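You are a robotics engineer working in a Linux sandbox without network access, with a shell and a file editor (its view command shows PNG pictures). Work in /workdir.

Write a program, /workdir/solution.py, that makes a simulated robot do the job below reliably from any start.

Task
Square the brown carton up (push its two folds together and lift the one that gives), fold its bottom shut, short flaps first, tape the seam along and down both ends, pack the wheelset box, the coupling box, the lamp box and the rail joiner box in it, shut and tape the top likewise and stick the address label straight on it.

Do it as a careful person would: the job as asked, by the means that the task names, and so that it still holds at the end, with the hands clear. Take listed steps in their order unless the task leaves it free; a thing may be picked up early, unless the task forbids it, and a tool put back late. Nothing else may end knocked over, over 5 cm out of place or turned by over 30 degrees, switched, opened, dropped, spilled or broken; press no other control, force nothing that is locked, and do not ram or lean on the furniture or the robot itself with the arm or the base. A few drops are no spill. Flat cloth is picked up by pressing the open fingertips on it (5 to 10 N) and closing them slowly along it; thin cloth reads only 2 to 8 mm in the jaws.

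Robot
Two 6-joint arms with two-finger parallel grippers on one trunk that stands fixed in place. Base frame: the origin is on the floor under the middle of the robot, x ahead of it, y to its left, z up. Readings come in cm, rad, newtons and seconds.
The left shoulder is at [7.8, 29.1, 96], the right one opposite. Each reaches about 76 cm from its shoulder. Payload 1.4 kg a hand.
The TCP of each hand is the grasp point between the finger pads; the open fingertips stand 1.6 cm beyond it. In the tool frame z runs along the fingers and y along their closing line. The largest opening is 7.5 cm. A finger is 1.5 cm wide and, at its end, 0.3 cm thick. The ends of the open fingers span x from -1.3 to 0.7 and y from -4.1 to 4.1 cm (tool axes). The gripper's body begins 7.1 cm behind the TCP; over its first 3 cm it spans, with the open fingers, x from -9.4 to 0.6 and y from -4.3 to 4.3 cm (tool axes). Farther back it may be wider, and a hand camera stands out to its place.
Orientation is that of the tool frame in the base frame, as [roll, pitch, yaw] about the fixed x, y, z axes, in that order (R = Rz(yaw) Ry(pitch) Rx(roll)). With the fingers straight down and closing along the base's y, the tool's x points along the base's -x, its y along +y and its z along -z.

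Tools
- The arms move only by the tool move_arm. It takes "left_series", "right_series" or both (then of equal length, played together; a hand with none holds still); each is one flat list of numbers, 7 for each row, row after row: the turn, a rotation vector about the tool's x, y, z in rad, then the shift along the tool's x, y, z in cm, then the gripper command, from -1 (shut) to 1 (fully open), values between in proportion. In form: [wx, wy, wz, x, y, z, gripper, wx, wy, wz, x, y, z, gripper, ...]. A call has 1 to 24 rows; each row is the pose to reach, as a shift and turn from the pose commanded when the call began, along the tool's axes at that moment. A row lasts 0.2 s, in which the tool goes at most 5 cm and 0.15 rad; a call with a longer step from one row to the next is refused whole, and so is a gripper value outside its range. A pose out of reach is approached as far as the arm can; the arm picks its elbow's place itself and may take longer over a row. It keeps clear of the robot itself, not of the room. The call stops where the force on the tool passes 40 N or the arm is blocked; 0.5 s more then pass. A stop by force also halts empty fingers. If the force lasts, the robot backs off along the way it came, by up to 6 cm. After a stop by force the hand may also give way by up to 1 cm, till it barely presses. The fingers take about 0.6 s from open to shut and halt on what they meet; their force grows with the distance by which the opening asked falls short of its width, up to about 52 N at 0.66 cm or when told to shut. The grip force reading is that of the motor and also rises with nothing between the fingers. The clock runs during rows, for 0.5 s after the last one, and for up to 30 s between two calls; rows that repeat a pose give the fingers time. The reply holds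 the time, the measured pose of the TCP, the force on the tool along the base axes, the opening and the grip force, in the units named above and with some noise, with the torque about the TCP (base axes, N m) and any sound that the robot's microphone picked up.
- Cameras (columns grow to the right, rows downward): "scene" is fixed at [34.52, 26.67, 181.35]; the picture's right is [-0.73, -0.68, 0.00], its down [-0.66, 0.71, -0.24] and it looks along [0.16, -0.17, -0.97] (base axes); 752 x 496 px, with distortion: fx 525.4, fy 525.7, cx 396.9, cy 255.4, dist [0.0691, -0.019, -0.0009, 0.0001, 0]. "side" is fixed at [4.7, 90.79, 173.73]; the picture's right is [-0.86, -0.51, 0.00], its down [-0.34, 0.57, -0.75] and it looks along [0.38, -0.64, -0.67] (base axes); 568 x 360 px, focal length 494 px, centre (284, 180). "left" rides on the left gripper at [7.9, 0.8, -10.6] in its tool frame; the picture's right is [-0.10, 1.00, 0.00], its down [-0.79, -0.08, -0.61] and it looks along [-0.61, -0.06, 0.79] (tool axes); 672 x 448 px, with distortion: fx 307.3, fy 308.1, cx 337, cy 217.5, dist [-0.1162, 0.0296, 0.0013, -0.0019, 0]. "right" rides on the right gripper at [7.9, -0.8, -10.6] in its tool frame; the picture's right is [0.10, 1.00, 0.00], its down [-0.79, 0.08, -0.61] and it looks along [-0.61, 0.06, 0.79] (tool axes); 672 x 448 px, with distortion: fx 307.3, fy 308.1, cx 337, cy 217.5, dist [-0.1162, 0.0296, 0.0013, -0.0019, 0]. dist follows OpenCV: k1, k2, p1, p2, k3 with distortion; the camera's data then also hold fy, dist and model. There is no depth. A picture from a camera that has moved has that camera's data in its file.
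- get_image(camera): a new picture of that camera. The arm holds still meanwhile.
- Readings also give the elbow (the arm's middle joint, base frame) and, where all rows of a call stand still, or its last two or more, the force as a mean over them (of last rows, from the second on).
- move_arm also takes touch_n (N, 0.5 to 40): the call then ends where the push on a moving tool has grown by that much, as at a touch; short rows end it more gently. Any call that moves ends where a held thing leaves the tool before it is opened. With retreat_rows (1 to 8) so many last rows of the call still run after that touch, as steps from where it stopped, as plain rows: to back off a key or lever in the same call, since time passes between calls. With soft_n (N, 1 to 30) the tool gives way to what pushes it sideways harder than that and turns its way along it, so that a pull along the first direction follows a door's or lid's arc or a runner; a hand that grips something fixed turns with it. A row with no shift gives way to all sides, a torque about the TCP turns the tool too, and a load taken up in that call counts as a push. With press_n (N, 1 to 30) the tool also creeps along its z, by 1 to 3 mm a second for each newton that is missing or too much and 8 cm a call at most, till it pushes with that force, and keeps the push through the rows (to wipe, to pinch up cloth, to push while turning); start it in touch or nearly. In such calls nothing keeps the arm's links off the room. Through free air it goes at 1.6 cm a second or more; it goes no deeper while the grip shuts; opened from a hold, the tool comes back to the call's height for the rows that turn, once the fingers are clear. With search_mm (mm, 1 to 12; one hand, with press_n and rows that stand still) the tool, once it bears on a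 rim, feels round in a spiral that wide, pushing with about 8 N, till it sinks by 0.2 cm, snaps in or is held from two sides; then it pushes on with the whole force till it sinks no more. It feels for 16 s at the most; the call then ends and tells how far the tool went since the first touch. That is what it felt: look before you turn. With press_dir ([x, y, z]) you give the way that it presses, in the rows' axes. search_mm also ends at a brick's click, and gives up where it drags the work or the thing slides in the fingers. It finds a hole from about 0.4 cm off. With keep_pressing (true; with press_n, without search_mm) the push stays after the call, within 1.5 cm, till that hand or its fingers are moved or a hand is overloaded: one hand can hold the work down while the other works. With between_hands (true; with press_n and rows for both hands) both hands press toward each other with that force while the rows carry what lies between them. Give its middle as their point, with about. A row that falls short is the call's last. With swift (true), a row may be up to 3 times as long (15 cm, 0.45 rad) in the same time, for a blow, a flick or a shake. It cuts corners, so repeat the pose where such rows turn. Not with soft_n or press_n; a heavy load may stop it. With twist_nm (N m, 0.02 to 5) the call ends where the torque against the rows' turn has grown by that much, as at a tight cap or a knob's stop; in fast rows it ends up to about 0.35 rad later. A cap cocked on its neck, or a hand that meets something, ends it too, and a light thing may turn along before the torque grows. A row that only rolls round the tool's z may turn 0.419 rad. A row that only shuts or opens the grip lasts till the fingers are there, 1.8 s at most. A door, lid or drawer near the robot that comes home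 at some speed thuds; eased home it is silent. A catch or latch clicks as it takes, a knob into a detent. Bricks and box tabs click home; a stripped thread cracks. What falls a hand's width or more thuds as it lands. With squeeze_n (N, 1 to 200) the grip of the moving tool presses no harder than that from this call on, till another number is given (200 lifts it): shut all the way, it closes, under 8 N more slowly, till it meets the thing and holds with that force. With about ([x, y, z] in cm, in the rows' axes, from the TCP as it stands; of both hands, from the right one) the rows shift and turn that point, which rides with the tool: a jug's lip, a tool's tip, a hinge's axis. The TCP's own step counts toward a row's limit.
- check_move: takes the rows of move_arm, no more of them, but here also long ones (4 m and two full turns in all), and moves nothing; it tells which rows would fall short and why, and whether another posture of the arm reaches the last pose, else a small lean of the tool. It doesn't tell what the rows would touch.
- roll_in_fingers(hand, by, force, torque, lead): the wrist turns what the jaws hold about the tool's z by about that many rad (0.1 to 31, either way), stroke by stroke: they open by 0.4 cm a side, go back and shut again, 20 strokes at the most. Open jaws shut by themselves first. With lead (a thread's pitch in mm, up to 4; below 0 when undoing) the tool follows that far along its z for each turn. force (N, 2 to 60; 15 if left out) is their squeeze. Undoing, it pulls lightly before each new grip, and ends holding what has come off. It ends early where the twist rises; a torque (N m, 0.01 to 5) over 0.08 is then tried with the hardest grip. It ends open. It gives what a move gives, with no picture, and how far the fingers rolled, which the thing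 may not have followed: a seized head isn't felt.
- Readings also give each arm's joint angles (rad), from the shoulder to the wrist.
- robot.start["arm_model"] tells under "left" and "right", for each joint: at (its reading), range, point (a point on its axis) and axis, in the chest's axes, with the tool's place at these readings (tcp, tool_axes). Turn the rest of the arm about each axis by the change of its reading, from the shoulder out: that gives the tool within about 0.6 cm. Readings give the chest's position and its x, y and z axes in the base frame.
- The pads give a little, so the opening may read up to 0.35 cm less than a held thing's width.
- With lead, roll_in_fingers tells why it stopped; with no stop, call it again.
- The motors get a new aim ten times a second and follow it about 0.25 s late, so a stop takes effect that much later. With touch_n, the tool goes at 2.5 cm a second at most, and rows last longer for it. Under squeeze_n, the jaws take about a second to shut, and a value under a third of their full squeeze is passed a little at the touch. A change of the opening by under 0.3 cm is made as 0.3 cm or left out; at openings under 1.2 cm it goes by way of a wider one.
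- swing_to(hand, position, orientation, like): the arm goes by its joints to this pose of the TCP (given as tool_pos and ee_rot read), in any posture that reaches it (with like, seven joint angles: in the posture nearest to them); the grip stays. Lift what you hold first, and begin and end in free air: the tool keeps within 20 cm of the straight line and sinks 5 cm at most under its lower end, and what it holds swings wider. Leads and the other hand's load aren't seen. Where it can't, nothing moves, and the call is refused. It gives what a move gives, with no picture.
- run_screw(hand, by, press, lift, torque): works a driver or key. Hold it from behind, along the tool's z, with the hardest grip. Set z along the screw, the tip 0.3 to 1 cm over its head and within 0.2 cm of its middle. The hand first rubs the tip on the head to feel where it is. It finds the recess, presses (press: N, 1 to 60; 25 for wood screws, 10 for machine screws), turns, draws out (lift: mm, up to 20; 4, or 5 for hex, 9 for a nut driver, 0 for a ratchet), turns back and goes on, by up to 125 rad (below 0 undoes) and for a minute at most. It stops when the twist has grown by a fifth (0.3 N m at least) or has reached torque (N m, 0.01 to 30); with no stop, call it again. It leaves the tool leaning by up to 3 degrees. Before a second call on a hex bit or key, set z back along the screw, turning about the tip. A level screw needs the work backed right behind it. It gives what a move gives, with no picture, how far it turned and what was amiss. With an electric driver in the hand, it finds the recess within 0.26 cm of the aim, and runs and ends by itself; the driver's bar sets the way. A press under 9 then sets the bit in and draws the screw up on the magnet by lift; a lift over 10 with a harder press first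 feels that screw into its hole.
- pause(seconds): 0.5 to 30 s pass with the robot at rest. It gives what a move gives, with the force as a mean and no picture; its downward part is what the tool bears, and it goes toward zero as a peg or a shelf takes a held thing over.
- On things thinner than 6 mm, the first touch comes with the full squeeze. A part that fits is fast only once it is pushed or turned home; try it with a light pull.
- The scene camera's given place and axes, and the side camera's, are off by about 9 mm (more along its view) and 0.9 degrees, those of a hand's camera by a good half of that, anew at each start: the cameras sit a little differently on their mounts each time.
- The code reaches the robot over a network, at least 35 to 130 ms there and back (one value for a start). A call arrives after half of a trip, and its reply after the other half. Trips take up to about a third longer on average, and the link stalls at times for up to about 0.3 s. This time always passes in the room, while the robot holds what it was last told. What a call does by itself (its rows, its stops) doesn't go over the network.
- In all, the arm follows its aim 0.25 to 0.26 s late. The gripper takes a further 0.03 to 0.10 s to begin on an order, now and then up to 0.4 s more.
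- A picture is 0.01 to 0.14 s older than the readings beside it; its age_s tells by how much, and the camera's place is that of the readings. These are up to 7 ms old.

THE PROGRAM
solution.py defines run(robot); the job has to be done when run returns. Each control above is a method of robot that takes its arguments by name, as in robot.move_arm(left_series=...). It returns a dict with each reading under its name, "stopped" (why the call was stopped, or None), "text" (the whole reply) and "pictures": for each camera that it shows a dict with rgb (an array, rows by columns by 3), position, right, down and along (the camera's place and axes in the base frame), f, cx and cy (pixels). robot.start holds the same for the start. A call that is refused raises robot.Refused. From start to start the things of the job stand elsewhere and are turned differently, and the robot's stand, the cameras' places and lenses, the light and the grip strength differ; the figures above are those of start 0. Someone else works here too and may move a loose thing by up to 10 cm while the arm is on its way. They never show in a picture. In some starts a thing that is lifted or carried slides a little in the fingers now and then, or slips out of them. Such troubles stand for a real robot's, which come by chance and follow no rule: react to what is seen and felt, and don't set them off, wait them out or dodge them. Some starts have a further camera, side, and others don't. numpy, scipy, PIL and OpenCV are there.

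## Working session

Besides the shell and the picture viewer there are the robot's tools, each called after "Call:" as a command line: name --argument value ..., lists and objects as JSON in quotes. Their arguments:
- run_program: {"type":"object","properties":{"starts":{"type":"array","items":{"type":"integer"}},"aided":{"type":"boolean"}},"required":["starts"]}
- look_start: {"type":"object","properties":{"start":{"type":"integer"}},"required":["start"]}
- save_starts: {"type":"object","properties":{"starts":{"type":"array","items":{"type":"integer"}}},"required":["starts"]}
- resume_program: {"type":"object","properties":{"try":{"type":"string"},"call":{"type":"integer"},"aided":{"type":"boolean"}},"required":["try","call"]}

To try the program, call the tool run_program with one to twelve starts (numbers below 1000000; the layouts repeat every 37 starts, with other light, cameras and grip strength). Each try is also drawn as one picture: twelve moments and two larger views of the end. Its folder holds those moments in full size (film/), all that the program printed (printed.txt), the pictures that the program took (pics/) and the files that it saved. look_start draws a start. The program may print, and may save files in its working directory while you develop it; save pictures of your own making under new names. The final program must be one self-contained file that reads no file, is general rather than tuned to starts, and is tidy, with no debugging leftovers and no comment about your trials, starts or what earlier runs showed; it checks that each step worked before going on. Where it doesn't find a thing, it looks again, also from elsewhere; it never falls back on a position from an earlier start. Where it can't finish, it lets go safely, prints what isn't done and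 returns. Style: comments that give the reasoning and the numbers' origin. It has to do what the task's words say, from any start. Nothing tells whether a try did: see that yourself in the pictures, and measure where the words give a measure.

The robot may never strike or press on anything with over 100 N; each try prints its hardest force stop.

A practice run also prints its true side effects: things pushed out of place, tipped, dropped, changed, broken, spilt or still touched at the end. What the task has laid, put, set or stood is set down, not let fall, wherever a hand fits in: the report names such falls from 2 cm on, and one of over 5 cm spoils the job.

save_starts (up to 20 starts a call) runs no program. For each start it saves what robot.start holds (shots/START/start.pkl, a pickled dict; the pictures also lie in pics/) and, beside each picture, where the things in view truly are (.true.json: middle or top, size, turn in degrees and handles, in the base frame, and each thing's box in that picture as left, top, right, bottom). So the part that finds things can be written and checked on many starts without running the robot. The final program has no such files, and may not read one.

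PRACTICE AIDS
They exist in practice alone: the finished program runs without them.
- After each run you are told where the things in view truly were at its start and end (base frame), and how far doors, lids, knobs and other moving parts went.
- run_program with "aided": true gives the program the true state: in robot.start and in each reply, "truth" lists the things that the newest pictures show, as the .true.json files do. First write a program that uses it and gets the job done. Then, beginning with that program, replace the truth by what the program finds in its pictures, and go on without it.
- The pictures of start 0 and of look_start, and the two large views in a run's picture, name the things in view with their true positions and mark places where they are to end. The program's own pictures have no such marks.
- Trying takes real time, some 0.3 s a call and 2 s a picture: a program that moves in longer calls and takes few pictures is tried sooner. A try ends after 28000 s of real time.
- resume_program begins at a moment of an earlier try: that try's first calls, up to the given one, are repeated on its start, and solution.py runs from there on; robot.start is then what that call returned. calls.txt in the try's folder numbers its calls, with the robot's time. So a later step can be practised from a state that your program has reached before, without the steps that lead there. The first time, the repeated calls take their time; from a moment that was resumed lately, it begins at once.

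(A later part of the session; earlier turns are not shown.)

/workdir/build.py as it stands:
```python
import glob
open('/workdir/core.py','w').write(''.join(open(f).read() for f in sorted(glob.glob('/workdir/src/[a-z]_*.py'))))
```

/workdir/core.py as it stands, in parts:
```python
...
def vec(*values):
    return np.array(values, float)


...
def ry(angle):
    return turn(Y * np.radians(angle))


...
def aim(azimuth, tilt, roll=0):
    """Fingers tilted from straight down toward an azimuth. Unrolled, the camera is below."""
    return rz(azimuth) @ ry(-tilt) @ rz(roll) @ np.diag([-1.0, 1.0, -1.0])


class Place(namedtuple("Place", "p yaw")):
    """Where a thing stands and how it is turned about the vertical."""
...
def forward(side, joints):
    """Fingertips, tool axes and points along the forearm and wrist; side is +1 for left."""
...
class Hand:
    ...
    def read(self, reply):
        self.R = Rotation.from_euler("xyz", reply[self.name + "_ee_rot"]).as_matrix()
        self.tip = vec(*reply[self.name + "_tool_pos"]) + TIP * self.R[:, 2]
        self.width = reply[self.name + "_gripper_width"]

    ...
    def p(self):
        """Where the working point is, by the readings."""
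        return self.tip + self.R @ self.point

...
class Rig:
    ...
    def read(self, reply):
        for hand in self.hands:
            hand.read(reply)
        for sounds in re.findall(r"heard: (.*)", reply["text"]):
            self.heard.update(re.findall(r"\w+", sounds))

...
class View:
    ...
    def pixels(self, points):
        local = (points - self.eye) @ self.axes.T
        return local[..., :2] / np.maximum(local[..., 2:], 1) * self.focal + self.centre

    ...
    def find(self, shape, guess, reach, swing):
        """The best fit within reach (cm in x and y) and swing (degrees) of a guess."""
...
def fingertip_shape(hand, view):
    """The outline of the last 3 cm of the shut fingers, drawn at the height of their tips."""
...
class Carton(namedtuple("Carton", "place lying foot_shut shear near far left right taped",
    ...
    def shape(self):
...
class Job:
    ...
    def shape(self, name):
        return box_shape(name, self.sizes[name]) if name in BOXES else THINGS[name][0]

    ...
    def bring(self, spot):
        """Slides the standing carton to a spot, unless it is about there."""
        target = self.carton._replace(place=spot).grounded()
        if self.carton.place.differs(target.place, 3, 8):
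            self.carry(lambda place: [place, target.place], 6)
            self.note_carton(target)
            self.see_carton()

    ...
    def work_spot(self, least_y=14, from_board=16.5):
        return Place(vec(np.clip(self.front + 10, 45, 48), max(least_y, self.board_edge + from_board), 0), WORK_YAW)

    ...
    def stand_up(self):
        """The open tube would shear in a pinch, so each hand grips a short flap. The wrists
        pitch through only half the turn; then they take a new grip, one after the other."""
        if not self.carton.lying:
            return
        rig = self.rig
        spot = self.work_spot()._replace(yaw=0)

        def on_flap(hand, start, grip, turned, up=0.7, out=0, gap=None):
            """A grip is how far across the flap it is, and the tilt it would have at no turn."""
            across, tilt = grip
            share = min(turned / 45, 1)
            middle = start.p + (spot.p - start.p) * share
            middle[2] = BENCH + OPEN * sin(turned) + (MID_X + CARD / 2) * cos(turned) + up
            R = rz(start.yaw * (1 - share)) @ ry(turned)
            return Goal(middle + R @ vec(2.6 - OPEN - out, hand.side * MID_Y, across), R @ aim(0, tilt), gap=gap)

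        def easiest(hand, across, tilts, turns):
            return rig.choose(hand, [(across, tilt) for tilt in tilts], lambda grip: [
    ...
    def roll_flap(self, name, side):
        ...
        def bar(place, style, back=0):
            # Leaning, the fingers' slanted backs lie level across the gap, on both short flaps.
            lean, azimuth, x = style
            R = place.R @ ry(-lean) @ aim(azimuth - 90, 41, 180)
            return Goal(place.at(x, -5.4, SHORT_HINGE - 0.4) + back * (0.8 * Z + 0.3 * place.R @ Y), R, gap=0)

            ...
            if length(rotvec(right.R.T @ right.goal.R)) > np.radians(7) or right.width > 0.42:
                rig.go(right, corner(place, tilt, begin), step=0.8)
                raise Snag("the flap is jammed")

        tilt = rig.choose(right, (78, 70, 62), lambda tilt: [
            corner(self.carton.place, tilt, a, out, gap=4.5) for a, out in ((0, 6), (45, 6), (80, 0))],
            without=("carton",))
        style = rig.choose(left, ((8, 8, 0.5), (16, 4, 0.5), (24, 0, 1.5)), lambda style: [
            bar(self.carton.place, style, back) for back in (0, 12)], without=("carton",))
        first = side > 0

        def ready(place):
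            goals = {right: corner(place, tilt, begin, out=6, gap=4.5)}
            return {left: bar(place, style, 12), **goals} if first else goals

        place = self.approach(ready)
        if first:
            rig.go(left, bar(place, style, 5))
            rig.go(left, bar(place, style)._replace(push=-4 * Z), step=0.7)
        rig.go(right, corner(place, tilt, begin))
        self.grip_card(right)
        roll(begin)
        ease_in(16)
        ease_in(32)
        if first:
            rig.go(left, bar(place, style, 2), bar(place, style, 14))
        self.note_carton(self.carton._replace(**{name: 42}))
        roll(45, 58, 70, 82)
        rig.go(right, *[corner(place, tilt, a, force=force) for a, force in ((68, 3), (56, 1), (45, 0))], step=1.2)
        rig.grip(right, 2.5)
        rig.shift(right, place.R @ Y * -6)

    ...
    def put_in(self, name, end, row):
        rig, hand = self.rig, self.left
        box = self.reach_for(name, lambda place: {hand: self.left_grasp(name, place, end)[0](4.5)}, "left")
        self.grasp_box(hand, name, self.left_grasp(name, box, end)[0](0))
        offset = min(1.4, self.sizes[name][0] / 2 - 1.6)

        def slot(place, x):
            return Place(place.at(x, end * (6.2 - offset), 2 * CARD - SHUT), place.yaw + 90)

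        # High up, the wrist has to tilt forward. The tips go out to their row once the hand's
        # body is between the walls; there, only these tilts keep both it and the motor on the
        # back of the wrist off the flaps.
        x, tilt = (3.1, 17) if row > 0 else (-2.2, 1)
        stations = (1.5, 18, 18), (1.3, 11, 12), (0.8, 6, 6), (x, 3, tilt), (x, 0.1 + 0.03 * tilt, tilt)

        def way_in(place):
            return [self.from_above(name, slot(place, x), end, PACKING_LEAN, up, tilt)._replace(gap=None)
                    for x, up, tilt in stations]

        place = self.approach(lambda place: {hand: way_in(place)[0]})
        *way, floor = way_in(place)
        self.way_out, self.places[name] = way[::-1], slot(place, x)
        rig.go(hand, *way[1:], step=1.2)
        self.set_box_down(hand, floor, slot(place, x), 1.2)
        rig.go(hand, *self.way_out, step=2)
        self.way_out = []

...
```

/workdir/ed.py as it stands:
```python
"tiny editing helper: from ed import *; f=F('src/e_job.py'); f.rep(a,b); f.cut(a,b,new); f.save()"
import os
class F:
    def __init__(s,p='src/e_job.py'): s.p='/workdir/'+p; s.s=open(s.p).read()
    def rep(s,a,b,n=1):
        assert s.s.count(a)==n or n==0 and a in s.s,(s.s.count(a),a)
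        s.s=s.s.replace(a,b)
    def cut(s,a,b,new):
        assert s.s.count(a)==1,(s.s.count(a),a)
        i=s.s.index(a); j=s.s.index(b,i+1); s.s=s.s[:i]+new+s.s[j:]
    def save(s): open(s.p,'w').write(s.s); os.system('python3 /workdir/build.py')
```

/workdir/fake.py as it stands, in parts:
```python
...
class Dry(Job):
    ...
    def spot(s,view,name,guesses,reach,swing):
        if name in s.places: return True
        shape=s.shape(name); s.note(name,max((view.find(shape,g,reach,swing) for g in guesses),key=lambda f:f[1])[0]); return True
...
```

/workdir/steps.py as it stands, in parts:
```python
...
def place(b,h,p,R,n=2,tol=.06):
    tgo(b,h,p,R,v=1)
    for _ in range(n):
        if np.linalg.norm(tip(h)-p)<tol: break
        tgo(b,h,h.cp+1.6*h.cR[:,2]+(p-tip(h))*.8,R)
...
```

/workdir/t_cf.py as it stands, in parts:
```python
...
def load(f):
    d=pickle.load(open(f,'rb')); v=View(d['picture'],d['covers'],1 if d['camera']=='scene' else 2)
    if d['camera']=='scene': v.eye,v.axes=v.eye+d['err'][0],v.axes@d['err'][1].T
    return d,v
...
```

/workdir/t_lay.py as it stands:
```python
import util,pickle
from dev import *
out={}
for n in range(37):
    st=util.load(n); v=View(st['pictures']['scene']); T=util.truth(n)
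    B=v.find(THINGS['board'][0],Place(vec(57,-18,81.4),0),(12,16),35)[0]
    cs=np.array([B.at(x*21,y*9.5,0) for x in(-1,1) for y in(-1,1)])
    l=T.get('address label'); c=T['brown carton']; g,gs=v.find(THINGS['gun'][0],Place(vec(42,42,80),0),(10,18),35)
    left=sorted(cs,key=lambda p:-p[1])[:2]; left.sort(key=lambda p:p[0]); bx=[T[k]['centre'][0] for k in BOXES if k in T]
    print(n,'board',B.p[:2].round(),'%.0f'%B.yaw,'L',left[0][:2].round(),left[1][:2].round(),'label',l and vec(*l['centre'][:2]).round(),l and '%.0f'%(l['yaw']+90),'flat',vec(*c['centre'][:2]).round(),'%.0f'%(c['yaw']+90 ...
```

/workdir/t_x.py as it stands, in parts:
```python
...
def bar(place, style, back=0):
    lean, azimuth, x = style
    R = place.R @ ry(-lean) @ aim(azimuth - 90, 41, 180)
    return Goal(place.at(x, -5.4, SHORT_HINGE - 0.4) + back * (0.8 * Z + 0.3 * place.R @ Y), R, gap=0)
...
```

```bash
cd /workdir; python3 - <<'E'
s=open('t_lay.py').read()
s=s.replace("c=T['brown carton'];","c=v.find(THINGS['flat carton'][0],Place(vec(48,20,80),0),(10,18),35)[0];").replace("vec(*c['centre'][:2]).round(),'%.0f'%(c['yaw']+90)","c.p[:2].round(),'%.0f'%c.yaw").replace("range(37)","range(9,37)").replace("'bx %.0f..%.0f'%(min(bx),max(bx))","'bx %.0f..%.0f'%(min(bx),max(bx)) if bx else ''")
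open('t_lay.py','w').write(s)
E
python3 t_lay.py | sed 's/\. / /g; s/\.\]/]/g; s/  */ /g; s/\[ /[/g'
```

```text
9 board [57 -19] -12 L [39 -5] [80 -14] label [48 -15] 168 flat [47 31] -1 gun [40 48] -2 0.9 bx 58..70 side
10 board [62 -12] -1 L [42 -2] [84 -3] label [74 -13] -1 flat [48 26] -1 gun [48 51] -8 0.9 bx 52..63 side
11 board [57 -23] -0 L [36 -13] [78 -13] label [67 -22] 0 flat [49 15] 0 gun [42 36] -1 0.5 bx 45..55 side
12 board [62 -22] -0 L [41 -12] [83 -13] label [72 -22] 0 flat [50 16] 7 gun [47 37] 2 1.0 bx 50..60 side
13 board [55 -16] 0 L [34 -6] [76 -6] label [67 -18] 0 flat [46 25] -4 gun [42 48] -9 0.9 bx 45..55 side
14 board [58 -11] 1 L [37 -2] [79 -1] label [69 -12] 1 flat [47 26] 6 gun [43 51] -6 0.7 bx 46..57 side
15 board [57 -18] -1 L [36 -8] [78 -8] label [67 -18] 0 flat [51 18] 8 gun [44 44] 4 0.5 bx 45..55 side
16 board [56 -11] 0 L [35 -1] [77 -1] label [67 -12] 0 flat [48 26] 0 gun [42 44] 10 0.9 bx 45..55 side
17 board [56 -17] 1 L [35 -8] [77 -7] label [67 -18] 0 flat [46 19] 13 gun [40 40] -5 0.9 bx 45..55 side
18 board [56 -14] 0 L [35 -5] [77 -4] label [67 -12] 0 flat [46 1] 1 gun [42 46] 6 0.9 bx 45..55 side
19 board [64 -19] -17 L [47 -3] [87 -16] label [74 -21] -17 flat [52 26] 6 gun [49 47] 2 0.9 bx 52..64 side
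20 board [58 -30] -3 L [37 -19] [79 -21] label [68 -29] -3 flat [46 11] -3 gun [43 32] 4 0.9 bx 45..56 side
21 board [62 -8] -3 L [42 3] [84 1] label [73 -9] -3 flat [52 28] -8 gun [49 54] 6 0.7 bx 51..62 side
22 board [61 -16] -1 L [41 -7] [83 -7] label [70 -18] -1 flat [51 23] -18 gun [44 47] -3 0.9 bx 48..58 side
23 board [56 -13] -0 L [35 -4] [77 -4] label [67 -12] 0 flat [48 27] 6 gun [43 47] 8 0.9 bx 45..55 side
24 board [52 -29] 1 L [31 -19] [73 -19] label [62 -28] 0 flat [43 9] 0 gun [37 30] 0 0.6 bx 40..50 side
25 board [64 -29] 0 L [43 -19] [85 -19] label [74 -28] 0 flat [51 10] -8 gun [47 29] 1 0.9 bx 52..62 side
26 board [56 -30] -0 L [35 -20] [77 -20] label [67 -28] 0 flat [48 8] 5 gun [44 32] -2 0.8 bx 45..55 side
27 board [55 -17] -1 L [34 -7] [76 -8] label [67 -18] 0 flat [49 23] -5 gun [42 46] 1 0.9 bx 45..55 side
28 board [63 -13] 0 L [42 -3] [84 -3] label [72 -12] 0 flat [50 26] 10 gun [49 47] -1 0.5 bx 50..60 side
29 board [59 -22] 0 L [38 -12] [80 -12] label [67 -22] 0 flat [52 14] -1 gun [44 43] -7 0.3 bx 45..55 side
30 board [51 -18] 0 L [30 -8] [72 -8] label [62 -18] 0 flat [46 17] 5 gun [38 45] -8 1.0 bx 40..50 side
31 board [56 -18] -0 L [35 -8] [77 -9] label [67 -18] 0 flat [48 20] 1 gun [42 41] 0 0.9 bx 45..55 side
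32 board [51 -21] -0 L [30 -11] [72 -12] label [62 -22] 0 flat [43 17] -0 gun [38 38] -1 0.7 bx 40..50 side
33 board [56 -14] 1 L [34 -5] [76 -4] label [67 -12] 0 flat [47 25] 1 gun [40 45] 1 1.0 bx 45..55 side
34 board [56 -18] 0 L [35 -8] [77 -8] label [67 -18] 0 flat [48 20] 1 gun [42 40] 0 0.5 bx 45..55 side
35 board [51 -22] -1 L [30 -12] [72 -12] label [62 -22] 0 flat [43 16] -0 gun [37 37] 0 0.9 bx 40..50 side
36 board [56 -13] 0 L [35 -3] [77 -3] label [67 -12] 0 flat [48 25] 1 gun [41 40] 15 0.3 bx 45..55 side
```

```bash
cd /workdir; cat > e1.py <<'E'
from ed import *
f=F()
f.rep('''            lean, azimuth, x = style
            R = place.R @ ry(-lean) @ aim(azimuth - 90, 41, 180)''','''            # High up, the wrist has to tilt forward.
            lean, azimuth, x = style
            R = place.R @ ry(-lean - 2.5 * max(back - 6, 0)) @ aim(azimuth - 90, 41, 180)''')
f.rep("for back in (0, 12)], without","for back in (0, 6, 14)], without")
f.rep("bar(place, style, 2), bar(place, style, 14))","*[bar(place, style, back) for back in (2, 6, 14)])")
f.rep('''        spot = self.work_spot()._replace(yaw=0)

''','''        spot = self.work_spot()._replace(yaw=0)
        if self.carton.place.p[1] > 24:   # too far left for the right hand to face its flap
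            self.bring(Place(vec(49, max(19, spot.p[1]), 0), 0))

''')
f.rep('"""Slides the standing carton to a spot','"""Slides the carton to a spot')
f.save()
E
python3 e1.py;  export OMP_NUM_THREADS=1 OPENBLAS_NUM_THREADS=1; (python3 fake.py 0 3 14 28 > dry0.txt 2>&1 &); timeout 570 python3 fake.py 21 19 10 16 > dry1.txt 2>&1; cat dry0.txt dry1.txt | sort -n | cut -c1-430
```

```text
0 calls 348 rows 3687 23s hand_over:l ease 0.4 carry:l ease 0.4
3 calls 42 rows 453 7s raise_wall:r ease 0.1 [2](-0.04, 'l', 'D', 'raise_wall') carry:l ease -0.8 carry:r ease 0.2 FAIL stand the carton bottom up: the left hand can't reach [51. 50. 88.] ['stand_up1519', 'bring1470', 'carry1496']
10 calls 344 rows 3583 23s hand_over:l ease -0.3 hand_over:l ease -0.6 carry:l ease 0.4
14 calls 350 rows 3702 24s easiest:r ease 0.4 hand_over:l ease 0.4 hand_over:l ease 0.2 carry:l ease 0.4
16 calls 343 rows 3580 25s carry:l ease 0.4
19 calls 349 rows 3699 23s hand_over:l ease -0.2 hand_over:l ease -0.4 carry:l ease 0.4
21 calls 350 rows 3739 24s [2](-0.01, 'l', 'D', 'travel') carry:l ease 0.1 easiest:r ease -0.6 easiest:r ease -1.4 [3](-0.12, 'r', 'D', 'stand_up') fold_short_flaps:r ease -0.7 [4](-0.09, 'r', 'D', 'fold') carry:l ease -0.9 carry:l ease -0.1 [7](-0.08, 'l', 'D', 'follow') hand_over:l ease -0.1 [9](-0.05, 'r', 'D', 'hand_over') hand_over:l ease -0.3 carry:l ease -0.0
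28 calls 349 rows 3686 23s hand_over:l ease -0.4 hand_over:l ease -0.7 [11](0.02, 'l', 'D', 'travel') carry:l ease 0.4
```

Call:
run_program --starts '[1,5,20,12]' --aided true

```text
start 1: the program ran to its end; ended at 1018 s after 464 calls; force stops 0; side effects: none; picture: runs/077_start1/film.png
truly, at the start (base frame, cm): brown carton middle [43.0, 20.5, 80.2], turned -90.0 degrees; wheelset box middle [40.0, -12.7, 83.1], turned 0.0 degrees; brown carton inside top [39.0, 20.5, 87.6], turned -90.0 degrees; coupling box middle [39.9, -22.1, 82.6], turned 2.0 degrees; lamp box middle [50.3, -12.7, 82.8], turned -2.0 degrees; rail joiner box middle [50.0, -22.1, 82.7], turned -2.0 degrees; address label middle [62.0, -17.5, 88.9], turned -90.0 degrees; spares board middle [51.0, -17.5, 80.7], turned -90.0 degrees; brown carton back bottom flap middle [34.7, 6.0, 81.1], turned to 0.0 degrees (shut 90.0, open 0.0); brown carton right bottom flap middle [35.1, 2.7, 80.4], turned to -0.0 degrees (shut 90.0, open 0.0); brown carton front bottom flap middle [34.7, 20.5, 80.2], turned to 0.0 degrees (shut 90.0, open 0.0); brown carton left bottom flap middle [35.1, 23.8, 80.8], turned to 0.0 degrees (shut 90.0, open 0.0); label feeder middle [64.6, -17.5, 85.1], turned -90.0 degrees; brown carton back wall middle [43.0, 6.0, 81.1], turned to 178.0 degrees (shut 90.0, open 0.0); brown carton right wall middle [43.0, 2.7, 80.4], turned to 2.0 degrees (shut 90.0, open 0.0); brown carton left wall middle [43.0, 23.8, 80.8], turned to 2.0 degrees (shut 90.0, open 0.0)
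truly, at the end (base frame, cm): brown carton middle [47.7, 23.7, 95.0], turned -105.0 degrees; wheelset box middle [40.0, -12.8, 83.1], turned 0.0 degrees; brown carton inside top [51.6, 22.7, 87.6], turned -105.0 degrees; coupling box middle [39.9, -22.1, 82.6], turned 2.0 degrees; lamp box middle [53.4, -17.1, 82.8], turned -4.0 degrees; rail joiner box middle [50.0, -22.1, 82.7], turned -2.0 degrees; address label middle [62.0, -17.5, 88.9], turned -90.0 degrees; red tape gun middle [37.5, 57.1, 82.9], turned 101.0 degrees; brown carton left top flap middle [42.9, 36.1, 87.6], turned to 0.8 degrees (shut 90.0, open 0.0); brown carton front top flap middle [39.8, 25.9, 95.4], turned to -4.9 degrees (shut 90.0, open 0.0); brown carton left wall middle [50.5, 34.1, 87.6], turned to 89.9 degrees (shut 90.0, open 0.0); brown carton back top flap middle [39.8, 25.9, 80.7], turned to 7.9 degrees (shut 90.0, open 0.0); brown carton left bottom flap middle [53.6, 29.4, 87.6], turned to 89.7 degrees (shut 90.0, open 0.0); brown carton front bottom flap middle [52.1, 22.6, 91.4], turned to 90.0 degrees (shut 90.0, open 0.0); brown carton back wall middle [47.7, 23.7, 80.2], turned to 90.1 degrees (shut 90.0, open 0.0); brown carton right top flap middle [37.3, 15.4, 87.6], turned to -0.5 degrees (shut 90.0, open 0.0)
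truly, parts that move: brown carton back bottom flap turns from 90 (shut) to 0 (open) degrees: 0 at the start, -31.7 to 90.3 on the way, 89.9 at the end; brown carton right bottom flap turns from 90 (shut) to 0 (open) degrees: -0 at the start, -1.7 to 137.5 on the way, 89.7 at the end; brown carton front bottom flap turns from 90 (shut) to 0 (open) degrees: 0 at the start, -8.1 to 90.3 on the way, 90 at the end; brown carton left bottom flap turns from 90 (shut) to 0 (open) degrees: 0 at the start, 0 to 142.9 on the way, 89.7 at the end; brown carton back wall turns from 90 (shut) to 0 (open) degrees: 178 at the start, 45 to 178 on the way, 90.1 at the end; brown carton right wall turns from 90 (shut) to 0 (open) degrees: 2 at the start, 2 to 135 on the way, 89.9 at the end; brown carton left wall turns from 90 (shut) to 0 (open) degrees: 2 at the start, 2 to 135 on the way, 89.9 at the end; brown carton left top flap turns from 90 (shut) to 0 (open) degrees: 0 at the start, 0 to 5.6 on the way, 0.8 at the end
 l16 rnan tilt 0 | err [-0.1  0.2] 1 s-2 l-1 r+nan
Once more, since a short flap stands up again.
    154 true [41.9 15.3 91.9] -3 s-8 n-1 fnan l16 rnan tilt 0 | err [-0.1  0.1] 0 s-2 n+1 f+nan l-1 r+nan
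    168 true [42.9 14.8 91.9] -9 s-19 n-3 fnan l16 rnan tilt 0 | err [0.1 1.4] 0
    178 true [43.1 15.1 91.8] -11 s-3 n-1 fnan l81 rnan tilt 0 | err [0.  0.7] 1 s+3 l+4 r+nan
[5] call 179 t414 fold the long flaps of the bottom
    193 true [45.  14.  91.8] -22 s-3 n-1 fnan l81 rnan tilt 1 | err [-0.1  0.6] -1
Once more, since the fingers missed the flap.
    205 true [44.7 13.6 91.9] -24 s-3 n-1 fnan l81 rnan tilt 0 | err [-0.3  0.7] -1 s+3 n+3 f+nan l+6 r+nan
Once more, since the fingers missed the flap.
    217 true [44.3 13.5 91.9] -26 s-3 n-1 fnan l81 rnan tilt 0 | err [0.9 0. ] -0 s+1 n-7 f+nan l+11 r+nan
    235 true [44.8 13.  91.9] -27 s-3 n-1 fnan l83 rnan tilt 0 | err [0.3 0.3] 0 n-2 f+nan
    248 true [44.7 13.3 91.9] -26 s-1 n39 fnan l87 rnan tilt 0 | err [0.1 0.3] -0 n+3 f+nan
[6] call 249 t588 tape the bottom
Once more, since the tape didn't take everywhere.
    318 true [42.6 12.7 91.8] -18 s-0 n90 fnan l90 rnan tilt 0 | err [0.  0.1] 1 s-2 n-0 f+nan l+0 r+nan
    361 true [42.1 14.2 91.8] -16 s-0 n90 f90 l90 rnan tilt 0 | err [-0.   0.1] 0
[7] call 362 t800 turn the carton over
    378 true [44.8 25.  87.6] -19 s0 n8 f-5 l1 r-0 tilt 0 | err [0.2 0.5] 0
    394 true [44.2 25.1 87.6] -26 s0 n8 f-5 l1 r-0 tilt 0 | err [0.3 0.5] 1
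Once more, since the carton has swung back.
    395 true [44.2 25.1 87.6] -26 s0 n8 f-5 l1 r-0 tilt 0 | err [0.3 0.5] 0 s-0 n-3 f+10 l-1 r-4
    410 true [47.8 23.9 87.6] -15 s0 n8 f-5 l1 r-0 tilt 0 | err [0.3 0.5] 0
Once more, since the carton has swung back.
    411 true [47.8 23.9 87.6] -15 s0 n8 f-5 l1 r-0 tilt 0 | err [0.3 0.5] 0 s-0 n-3 f+8 l-1 r-4
    427 true [47.8 23.9 87.6] -15 s0 n8 f-5 l1 r-0 tilt 0 | err [0.3 0.5] 0
Once more, since the carton has swung back.
    428 true [47.8 23.9 87.6] -15 s0 n8 f-5 l1 r-0 tilt 0 | err [0.3 0.5] 0 s-0 n-3 f+8 l-1 r-4
    444 true [47.8 23.9 87.6] -16 s0 n8 f-5 l1 r-0 tilt 0 | err [0.3 0.5] 0
Once more, since the carton has swung back.
    445 true [47.8 23.9 87.6] -16 s0 n8 f-5 l1 r-0 tilt 0 | err [0.3 0.5] 0 s-0 n-3 f+8 l-1 r-4
    461 true [47.7 23.7 87.6] -15 s0 n8 f-5 l1 r-0 tilt 0 | err [0.3 0.5] 0
FAILED at call 461 Snag('the carton has swung back') ['attempt:1030']
true [47.7 23.7 87.6] -15 s0 n8 f-5 l1 r-0 0.022818022919745676
end call 464 t 1013.7 real 949 s

start 5: the program ran to its end; ended at 109 s after 51 calls; force stops 0; side effects: none; picture: runs/077_start5/film.png
truly, at the start (base frame, cm): brown carton middle [43.0, 7.3, 80.2], turned -93.0 degrees; wheelset box middle [40.0, -22.7, 83.1], turned 0.0 degrees; brown carton inside top [39.0, 7.6, 87.6], turned -93.0 degrees; coupling box middle [39.9, -32.1, 82.6], turned 2.0 degrees; lamp box middle [50.3, -22.7, 82.8], turned -2.0 degrees; rail joiner box middle [50.0, -32.1, 82.7], turned -2.0 degrees; address label middle [62.0, -27.5, 88.9], turned -90.0 degrees; red tape gun middle [46.3, 36.6, 82.9], turned 1.0 degrees; brown carton left bottom flap middle [35.3, 11.1, 80.8], turned to 0.0 degrees (shut 90.0, open 0.0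); brown carton left wall middle [43.2, 10.6, 80.8], turned to 2.0 degrees (shut 90.0, open 0.0); brown carton front bottom flap middle [34.7, 7.8, 80.2], turned to 0.0 degrees (shut 90.0, open 0.0); brown carton left top flap middle [51.0, 10.1, 80.8], turned to 0.0 degrees (shut 90.0, open 0.0); brown carton front top flap middle [51.2, 6.8, 80.2], turned to 0.0 degrees (shut 90.0, open 0.0); spares board middle [51.0, -27.5, 80.7], turned -90.0 degrees; brown carton back bottom flap middle [33.9, -6.6, 81.1], turned to 0.0 degrees (shut 90.0, open 0.0); brown carton back wall middle [42.1, -7.1, 81.1], turned to 178.0 degrees (shut 90.0, open 0.0)
truly, at the end (base frame, cm): wheelset box middle [40.0, -22.7, 83.1], turned 0.0 degrees; brown carton inside top [43.2, 18.4, 88.0], turned -100.0 degrees; coupling box middle [39.9, -32.1, 82.6], turned 2.0 degrees; lamp box middle [50.3, -22.7, 82.8], turned -2.0 degrees; rail joiner box middle [50.0, -32.1, 82.7], turned -2.0 degrees; address label middle [62.0, -27.5, 88.9], turned -90.0 degrees; red tape gun middle [36.8, 59.7, 82.9], turned 103.0 degrees; spares board middle [51.0, -27.5, 80.7], turned -90.0 degrees; brown carton left bottom flap middle [39.9, 22.5, 81.3], turned to 0.0 degrees (shut 90.0, open 0.0); brown carton front bottom flap middle [39.0, 19.4, 80.6], turned to 0.1 degrees (shut 90.0, open 0.0); brown carton left wall middle [47.7, 21.1, 81.3], turned to 2.0 degrees (shut 90.0, open 0.0)
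truly, parts that move: brown carton left bottom flap turns from 90 (shut) to 0 (open) degrees: 0 at the start, 0 to 0 on the way, 0 at the end; brown carton left wall turns from 90 (shut) to 0 (open) degrees: 2 at the start, 2 to 2 on the way, 2 at the end; brown carton front bottom flap turns from 90 (shut) to 0 (open) degrees: 0 at the start, 0 to 0.1 on the way, 0.1 at the end; brown carton left top flap turns from 90 (shut) to 0 (open) degrees: 0 at the start, 0 to 0 on the way, 0 at the end; brown carton front top flap turns from 90 (shut) to 0 (open) degrees: 0 at the start, -0.1 to 0.1 on the way, 0.1 at the end; brown carton back bottom flap turns from 90 (shut) to 0 (open) degrees: 0 at the start, 0 to 0.7 on the way, 0.6 at the end; brown carton back wall turns from 90 (shut) to 0 (open) degrees: 178 at the start, 178 to 178 on the way, 178 at the end; brown carton back top flap turns from 90 (shut) to 0 (open) degrees: 0 at the start, 0 to 0 on the way, 0 at the end
[0] call 0 t0 find the things
    board [ 51.7 -21.3] 3 err [0.7 6.2]
    label [ 62.6 -21.7] 2 err [0.6 5.8]
    wheelset box [ 43.  -18.3] 5 err [3.  4.4]
    coupling box [ 43.4 -26.7] 4 err [3.5 5.4]
    lamp box [ 52.4 -17.9] 2 err [2.1 4.8]
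    rail joiner box [ 52.4 -26.3] 0 err [2.4 5.8]
    flat carton [43.7  9. ] 0 err [0.7 1.7]
    gun [37.8 32.9] 1 err [ 0.8 -1.8]
[1] call 13 t27 lay the tape gun ready
[2] call 21 t42 square the carton up
    flat carton [32.2 30.8] 2 err [-14.8  14.3]
    flat carton [41.9 41.4] 2 err [-5.2 23.5]
    flat carton [41.4 52.7] 2 err [-5.7 34.8]
Once more, since the right hand can't reach [38. 34. 85.].
Once more, since the right hand can't reach [38. 34. 85.].
Once more, since the right hand can't reach [38. 34. 85.].
Once more, since the right hand can't reach [38. 34. 85.].
FAILED at call 48 Snag("the right hand can't reach [38. 34. 85.]") ['attempt:1030']
end call 51 t 108.0 real 87 s

start 20: the program ran to its end; ended at 410 s after 160 calls; force stops 0; side effects: none; picture: runs/077_start20/film.png
truly, at the start (base frame, cm): brown carton middle [45.2, 13.0, 80.2], turned -92.0 degrees; wheelset box middle [46.0, -22.9, 83.1], turned -3.0 degrees; brown carton inside top [41.2, 13.1, 87.6], turned -92.0 degrees; coupling box middle [45.4, -32.3, 82.6], turned -1.0 degrees; lamp box middle [56.3, -23.4, 82.8], turned -5.0 degrees; rail joiner box middle [55.5, -32.8, 82.7], turned -5.0 degrees; address label middle [67.7, -28.8, 88.9], turned -93.0 degrees; brown carton left bottom flap middle [37.4, 16.5, 80.8], turned to 0.0 degrees (shut 90.0, open 0.0); brown carton front bottom flap middle [36.9, 13.3, 80.2], turned to 0.0 degrees (shut 90.0, open 0.0); brown carton left wall middle [45.3, 16.2, 80.8], turned to 2.0 degrees (shut 90.0, open 0.0); red tape gun middle [51.0, 36.2, 82.9], turned 4.0 degrees; brown carton left top flap middle [53.1, 16.0, 80.8], turned to 0.0 degrees (shut 90.0, open 0.0); brown carton front top flap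 middle [53.4, 12.7, 80.2], turned to 0.0 degrees (shut 90.0, open 0.0); brown carton back bottom flap middle [36.4, -1.2, 81.1], turned to 0.0 degrees (shut 90.0, open 0.0); brown carton back wall middle [44.6, -1.5, 81.1], turned to 178.0 degrees (shut 90.0, open 0.0); brown carton right bottom flap middle [36.7, -4.5, 80.4], turned to -0.0 degrees (shut 90.0, open 0.0)
truly, at the end (base frame, cm): brown carton middle [46.3, 12.3, 80.2], turned -81.0 degrees; wheelset box middle [47.2, -16.9, 82.7], turned -20.0 degrees; brown carton inside top [42.4, 11.6, 87.6], turned -81.0 degrees; coupling box middle [39.7, -30.9, 82.6], turned 3.0 degrees; lamp box middle [56.3, -23.4, 82.8], turned -5.0 degrees; rail joiner box middle [55.5, -32.8, 82.7], turned -5.0 degrees; address label middle [67.7, -28.8, 88.9], turned -93.0 degrees; red tape gun middle [42.9, 60.2, 82.9], turned 94.0 degrees; brown carton left bottom flap middle [36.8, 21.8, 87.6], turned to -0.0 degrees (shut 90.0, open 0.0); brown carton left wall middle [44.5, 23.0, 87.6], turned to 91.5 degrees (shut 90.0, open 0.0); brown carton left top flap middle [52.3, 24.3, 87.6], turned to 0.0 degrees (shut 90.0, open 0.0); spares board middle [56.8, -28.2, 80.7], turned -93.0 degrees
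truly, parts that move: brown carton left bottom flap turns from 90 (shut) to 0 (open) degrees: 0 at the start, 0 to 0.8 on the way, -0 at the end; brown carton front bottom flap turns from 90 (shut) to 0 (open) degrees: 0 at the start, 0 to 0.2 on the way, 0.2 at the end; brown carton left wall turns from 90 (shut) to 0 (open) degrees: 2 at the start, 2 to 135 on the way, 91.5 at the end; brown carton left top flap turns from 90 (shut) to 0 (open) degrees: 0 at the start, 0 to 0 on the way, 0 at the end; brown carton front top flap turns from 90 (shut) to 0 (open) degrees: 0 at the start, 0 to 1 on the way, 1 at the end; brown carton back bottom flap turns from 90 (shut) to 0 (open) degrees: 0 at the start, -1 to 1.2 on the way, -1 at the end; brown carton back wall turns from 90 (shut) to 0 (open) degrees: 178 at the start, 45 to 178 on the way, 88.5 at the end; brown carton right bottom flap turns from 90 (shut) to 0 (open) degrees: -0 at the start, -1.2 to 0.3 on the way, -1.2 at the end
[0] call 0 t0 find the things
    board [ 57.4 -28.6] -4 err [ 0.6 -0.4]
    label [ 67.6 -29.1] -4 err [-0.1 -0.3]
    wheelset box [ 46.6 -23.2] -4 err [ 0.6 -0.3]
    coupling box [ 45.9 -32.3] -2 err [0.5 0. ]
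    lamp box [ 56.6 -23.8] -6 err [ 0.3 -0.4]
    rail joiner box [ 55.9 -32.9] -6 err [ 0.4 -0.1]
    flat carton [46.1 12. ] -1 err [ 0.9 -1. ]
    gun [42.2 31.5] 4 err [ 0.4 -2.3]
[1] call 13 t27 lay the tape gun ready
    gun [42.2 31.4] 4 err [ 0.4 -2.4]
[2] call 24 t48 square the carton up
    flat carton [48.6 18. ] -7 err [ 1. -2.]
    flat carton [47.1 15.9] -5 err [ 1.1 -1. ]
    flat carton [46.9  3.8] -5 err [ -0.3 -16.2]
    flat carton [48.2 18.8] -5 err [ 1.  -1.2]
    flat carton [48.2 19.5] -5 err [ 1.1 -1.1]
    114 true [47.2 21.7 87.6] -6 s0 n0 f0 l0 rnan tilt 0 | err [ 1.  -1.6] -0 s-0
[3] call 115 t249 stand the carton bottom up
   !! 119 ["right hand out of reach, approached as far as the arm can: row 1 (row 1: the arm would meet the robot's body; "]
Once more, since the right hand fell short of its pose.
    124 true [47.2 21.7 87.6] -6 s0 n0 f0 l0 rnan tilt 0 | err [ 1.  -1.6] -0 s-0 n-15 f+15 l+10 r+nan
   !! 129 ["right hand out of reach, approached as far as the arm can: row 1 (row 1: the arm would meet the robot's body; "]
Once more, since the right hand fell short of its pose.
    134 true [47.2 21.7 87.6] -6 s0 n0 f0 l0 rnan tilt 0 | err [ 1.  -1.6] 0 s-0 n-15 f+10 l+10 r+nan
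Once more, since the fingers missed the flap.
    148 true [46.2 12.5 87.6] 9 s2 nnan fnan l-0 rnan tilt 0 | err [ 1.  -1.2] 0 s+0 n+nan f+nan l+5 r+nan
Once more, since there is no free way for the left and right hand.
    149 true [46.2 12.5 87.6] 9 s2 nnan fnan l-0 rnan tilt 0 | err [ 1.  -1.2] 0 s+0 n+nan f+nan l+5 r+nan
   !! 153 ["left hand out of reach, approached as far as the arm can: row 2 (row 2: the arm would meet the robot's body; s"]
FAILED at call 153 Snag('the left hand fell short of its pose') ['attempt:1030']
true [46.2 12.5 87.6] 9 s2 n0 f-1 l-0 r-1 0.0907833126873029
end call 160 t 409.5 real 396 s

start 12: the program ran to its end; ended at 573 s after 270 calls; force stops 0; side effects: none; picture: runs/077_start12/film.png
truly, at the start (base frame, cm): brown carton middle [49.0, 14.6, 80.2], turned -84.0 degrees; wheelset box middle [50.0, -17.7, 83.1], turned 0.0 degrees; brown carton inside top [45.1, 14.2, 87.6], turned -84.0 degrees; coupling box middle [49.9, -27.1, 82.6], turned 2.0 degrees; lamp box middle [60.3, -17.7, 82.8], turned -2.0 degrees; rail joiner box middle [60.0, -27.1, 82.7], turned -2.0 degrees; address label middle [72.0, -22.5, 88.9], turned -90.0 degrees; brown carton front bottom flap middle [40.8, 13.7, 80.2], turned to 0.0 degrees (shut 90.0, open 0.0); brown carton left bottom flap middle [40.9, 17.0, 80.8], turned to 0.0 degrees (shut 90.0, open 0.0); brown carton back bottom flap middle [42.3, -0.7, 81.1], turned to 0.0 degrees (shut 90.0, open 0.0); brown carton right bottom flap middle [43.1, -3.9, 80.4], turned to -0.0 degrees (shut 90.0, open 0.0); brown carton left wall middle [48.7, 17.8, 80.8], turned to 2.0 degrees (shut 90.0, open 0.0); brown carton back wall middle [50.6, 0.2, 81.1], turned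 to 178.0 degrees (shut 90.0, open 0.0); brown carton right wall middle [50.9, -3.1, 80.4], turned to 2.0 degrees (shut 90.0, open 0.0); brown carton left top flap middle [56.5, 18.7, 80.8], turned to 0.0 degrees (shut 90.0, open 0.0); brown carton front top flap middle [57.2, 15.5, 80.2], turned to 0.0 degrees (shut 90.0, open 0.0)
truly, at the end (base frame, cm): brown carton middle [41.3, 16.0, 91.9], turned -112.0 degrees; wheelset box middle [50.0, -17.7, 83.1], turned 0.0 degrees; brown carton inside top [48.2, 13.3, 95.9], turned -112.0 degrees; coupling box middle [49.9, -27.1, 82.6], turned 2.0 degrees; lamp box middle [60.3, -17.7, 82.8], turned -2.0 degrees; rail joiner box middle [60.0, -27.1, 82.7], turned -2.0 degrees; address label middle [72.0, -22.5, 88.9], turned -90.0 degrees; brown carton left wall middle [52.1, 23.2, 91.9], turned to 89.8 degrees (shut 90.0, open 0.0); brown carton left bottom flap middle [50.8, 19.8, 96.1], turned to 90.0 degrees (shut 90.0, open 0.0); brown carton left top flap middle [52.1, 23.2, 84.0], turned to -0.0 degrees (shut 90.0, open 0.0); brown carton front bottom flap middle [44.7, 14.6, 96.5], turned to 90.2 degrees (shut 90.0, open 0.0); brown carton front top flap middle [41.3, 16.0, 83.6], turned to 0.6 degrees (shut 90.0, open 0.0)
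truly, parts that move: brown carton front bottom flap turns from 90 (shut) to 0 (open) degrees: 0 at the start, -0.6 to 90.3 on the way, 90.2 at the end; brown carton left bottom flap turns from 90 (shut) to 0 (open) degrees: 0 at the start, -1 to 142.7 on the way, 90 at the end; brown carton back bottom flap turns from 90 (shut) to 0 (open) degrees: 0 at the start, -1.5 to 90.3 on the way, 90.3 at the end; brown carton right bottom flap turns from 90 (shut) to 0 (open) degrees: -0 at the start, -0.8 to 142.9 on the way, 90 at the end; brown carton left wall turns from 90 (shut) to 0 (open) degrees: 2 at the start, 2 to 135 on the way, 89.8 at the end; brown carton back wall turns from 90 (shut) to 0 (open) degrees: 178 at the start, 45 to 178 on the way, 90.2 at the end; brown carton right wall turns from 90 (shut) to 0 (open) degrees: 2 at the start, 2 to 135 on the way, 89.8 at the end; brown carton left top flap turns from 90 (shut) to 0 (open) degrees: 0 at the start, 0 to 0 on the way, -0 at the end
[0] call 0 t0 find the things
    label [ 72.  -22.2] 0 err [-0.   0.3]
    wheelset box [ 50.2 -17.6] -2 err [0.2 0.1]
    coupling box [ 49.9 -26.9] 4 err [-0.   0.2]
    lamp box [ 60.4 -17.5] -3 err [0.1 0.2]
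    rail joiner box [ 60.  -26.8] -3 err [-0.   0.3]
    flat carton [48.9 15.1] 7 err [-0.1  0.5]
    gun [46.1 36.6] 2 err [-0.1  0.2]
[1] call 13 t27 lay the tape gun ready
[2] call 21 t42 square the carton up
    flat carton [49.1 19. ] -5 err [-0.1  0.5]
    flat carton [48.4 17.2] -1 err [-0.1 -0.1]
    flat carton [49.2 19.9] -7 err [-0.1  0.5]
    78 true [49.6 21.1 87.6] -7 s0 n0 f0 l0 rnan tilt 0 | err [-0.1  0.2] -1 s-0
[3] call 79 t179 stand the carton bottom up
    99 true [47.  13.8 91.9] -0 s0 n0 fnan l-0 rnan tilt 0 | err [-0.   0.2] 1 s-0
[4] call 100 t229 fold the short flaps of the bottom
    115 true [48.2 14.  91.9] -22 s1 n0 fnan l-0 rnan tilt 0 | err [-0.1  0.1] -0
    125 true [48.2 13.9 91.9] -21 s0 n0 fnan l81 rnan tilt 0 | err [-0.2  0.3] -0 s-0 l+6 r+nan
[5] call 126 t288 fold the long flaps of the bottom
    144 true [47.9 13.9 91.9] -22 s-0 n0 fnan l85 rnan tilt 0 | err [0.1 0.1] -0 n-2 f+nan
    157 true [48.8 13.5 91.9] -23 s0 n40 fnan l86 rnan tilt 0 | err [-0.2  0.3] -1 n+2 f+nan
[6] call 158 t362 tape the bottom
   !! 215 ['stopped in row 7 (left hand): the held thing left the tool; the commanded pose is now the measured one']
Once more, since a move was stopped: stopped in row 7 (left hand): the held thing left the tool; .
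    219 true [48.2 13.3 91.9] -21 s-0 n90 fnan l90 rnan tilt 0 | err [-0.1  0.2] -1 s+0 n+1 f+nan l-10 r+nan
Once more, since the gun is not to be found.
    231 true [48.2 13.3 91.9] -21 s-0 n90 fnan l90 rnan tilt 0 | err [-0.1  0.2] -1 s+0 n+3 f+nan l-10 r+nan
Once more, since the gun is not to be found.
    244 true [48.2 13.3 91.9] -21 s-0 n90 fnan l90 rnan tilt 0 | err [-0.1  0.2] -1 s+0 n+3 f+nan l-10 r+nan
Once more, since the gun is not to be found.
    256 true [48.2 13.3 91.9] -21 s-0 n90 fnan l90 rnan tilt 0 | err [0.  0.1] -0 s-5 n-52 f+nan l-5 r+nan
FAILED at call 266 Snag('the gun is not to be found') ['attempt:1030']
true [48.2 13.3 91.9] -21 s-0 n90 f90 l90 r90 1.2074182697257333e-06
end call 270 t 573.0 real 544 s
```

```bash
cd /workdir; head -32 runs/077_start1/printed.txt | cut -c1-160; ls runs/077_start5
```

```text
[0] call 0 t0 find the things
    label [ 62.5 -17.6] 0 err [ 0.5 -0.1]
    wheelset box [ 40.2 -12.7] -2 err [ 0.2 -0. ]
    coupling box [ 40.1 -22.2] 1 err [ 0.2 -0.1]
    lamp box [ 50.6 -12.8] -2 err [ 0.3 -0.1]
    rail joiner box [ 50.4 -22.3] -4 err [ 0.4 -0.2]
    flat carton [43.  20.9] 1 err [-0.   0.4]
    gun [36.7 41.1] 1 err [0.1 0.3]
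[1] call 13 t27 lay the tape gun ready
[2] call 21 t41 square the carton up
    flat carton [47.4 20.4] -5 err [-0.1 -0. ]
    flat carton [46.7 18.2] -1 err [ 0.  -0.1]
    flat carton [48.1 19.9] -5 err [-0.1 -0.1]
    flat carton [48.1 21. ] -4 err [-0.1 -0.1]
    flat carton [48.  21.9] -4 err [-0.1 -0.2]
    106 true [48.3 23.  87.6] -5 s1 n0 f0 l0 r0 tilt 0 | err [0.1 0.2] -0 s-1
[3] call 107 t235 stand the carton bottom up
    128 true [46.  14.4 91.9] -2 s1 n0 fnan l2 rnan tilt 0 | err [0.2 0.2] 0 s+1
[4] call 129 t294 fold the short flaps of the bottom
    143 true [42.9 14.6 91.9] -9 s-19 n0 fnan l1 rnan tilt 0 | err [0.7 2.7] -2
    153 true [41.9 15.3 91.9] -3 s-8 n-1 fnan l16 rnan tilt 0 | err [-0.1  0.2] 1 s-2 l-1 r+nan
Once more, since a short flap stands up again.
    154 true [41.9 15.3 91.9] -3 s-8 n-1 fnan l16 rnan tilt 0 | err [-0.1  0.1] 0 s-2 n+1 f+nan l-1 r+nan
    168 true [42.9 14.8 91.9] -9 s-19 n-3 fnan l16 rnan tilt 0 | err [0.1 1.4] 0
    178 true [43.1 15.1 91.8] -11 s-3 n-1 fnan l81 rnan tilt 0 | err [0.  0.7] 1 s+3 l+4 r+nan
[5] call 179 t414 fold the long flaps of the bottom
    193 true [45.  14.  91.8] -22 s-3 n-1 fnan l81 rnan tilt 1 | err [-0.1  0.6] -1
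Once more, since the fingers missed the flap.
    205 true [44.7 13.6 91.9] -24 s-3 n-1 fnan l81 rnan tilt 0 | err [-0.3  0.7] -1 s+3 n+3 f+nan l+6 r+nan
Once more, since the fingers missed the flap.
    217 true [44.3 13.5 91.9] -26 s-3 n-1 fnan l81 rnan tilt 0 | err [0.9 0. ] -0 s+1 n-7 f+nan l+11 r+nan
    235 true [44.8 13.  91.9] -27 s-3 n-1 fnan l83 rnan tilt 0 | err [0.3 0.3] 0 n-2 f+nan
calls.txt
film
film.png
look_003.pkl
look_006.pkl
look_009.pkl
look_012.pkl
look_015.pkl
look_024.pkl
look_029.pkl
look_032.pkl
look_041.pkl
look_045.pkl
look_048.pkl
look_049.pkl
look_050.pkl
look_051.pkl
pics
printed.txt
solution.py
trace.pkl
```

```bash
cd /workdir; cat > t_cal2.py <<'E'
import sys,glob,pickle; from t_cf import *
ims=[]
for run in sys.argv[1:]:
    row=[]
    for f in sorted(glob.glob(f'runs/{run}/look_*.pkl'))[:3]:
        d,v=load(f); v.covers=[]
        for nm,side in(('left',1),('right',-1)):
            h=Hand(nm,side); h.tip,h.R,h.width=d['hands'][nm]; sh=fingertip_shape(h,v)
            p,s=v.find(sh,Place(h.tip,0),5,0); print(run,nm,h.tip.round(),(p.p-h.tip)[:2],'%.0f %.2f'%(p.yaw,s))
            c=(v.pixels(h.tip)+.5)*3; im=Image.fromarray(v.rgb).resize((v.rgb.shape[1]*3,v.rgb.shape[0]*3),Image.LANCZOS); D=ImageDraw.Draw(im)
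            for pl,col in((Place(h.tip,0),'cyan'),(p,'red')):
                for u in (v.pixels(np.vstack(sh.points)@pl.R.T+pl.p)+.5)*3: D.ellipse([*(u-1),*(u+1)],fill=col)
            row.append(im.crop([int(x) for x in (*(c-130),*(c+130))]))
    ims.append(row)
m=Image.new('RGB',(260*6,260*len(ims)))
for j,row in enumerate(ims):
    for i,im in enumerate(row): m.paste(im,(260*i,260*j))
m.save('v/m.png')
E
python3 t_cal2.py 077_start5 077_start20 077_start1 077_start12
```

```text
077_start5 left [50. 38. 93.] [-1.1  2. ] 5 1.05
077_start5 right [ 48. -10.  93.] [-0.  -0.6] -4 1.05
077_start5 left [52. 22. 93.] [6.4 3.1] -10 0.84
077_start5 right [52.  6. 93.] [-11.1 -10.2] 23 1.01
077_start5 left [44. 20. 93.] [-2.3  5.4] -1 0.94
077_start5 right [42.  4. 93.] [ 0. -1.] 0 1.02
077_start20 left [50. 38. 93.] [-0.3 -1.2] 3 1.00
077_start20 right [ 48. -10.  93.] [ 0.4 -1.4] -2 0.98
077_start20 left [52. 22. 93.] [0.3 3. ] -9 0.85
077_start20 right [52.  6. 93.] [ 0.3 -1.3] 0 0.88
077_start20 left [44. 20. 93.] [-0.7  2.7] -2 0.92
077_start20 right [42.  4. 93.] [ 0.3 -1.5] -1 0.96
077_start1 left [50. 38. 93.] [-0.4  2.4] 3 0.95
077_start1 right [ 48. -10.  93.] [-0.   1.9] -1 0.87
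077_start1 left [52. 22. 93.] [-0.1  2.5] 0 0.92
077_start1 right [52.  6. 93.] [-0.2  2.3] -1 0.92
077_start1 left [44. 20. 93.] [-0.2  2.7] 0 0.94
077_start1 right [42.  4. 93.] [-0.   2.1] -2 1.02
077_start12 left [50. 38. 93.] [0.7 1. ] 4 1.09
077_start12 right [ 48. -10.  93.] [0.6 0.1] -4 0.83
077_start12 left [52. 22. 93.] [0.8 1. ] 2 1.02
077_start12 right [52.  6. 93.] [0.9 0.3] -5 1.07
077_start12 left [44. 20. 93.] [0.7 1.1] 3 1.07
077_start12 right [42.  4. 93.] [0.6 0.2] -6 1.07
```

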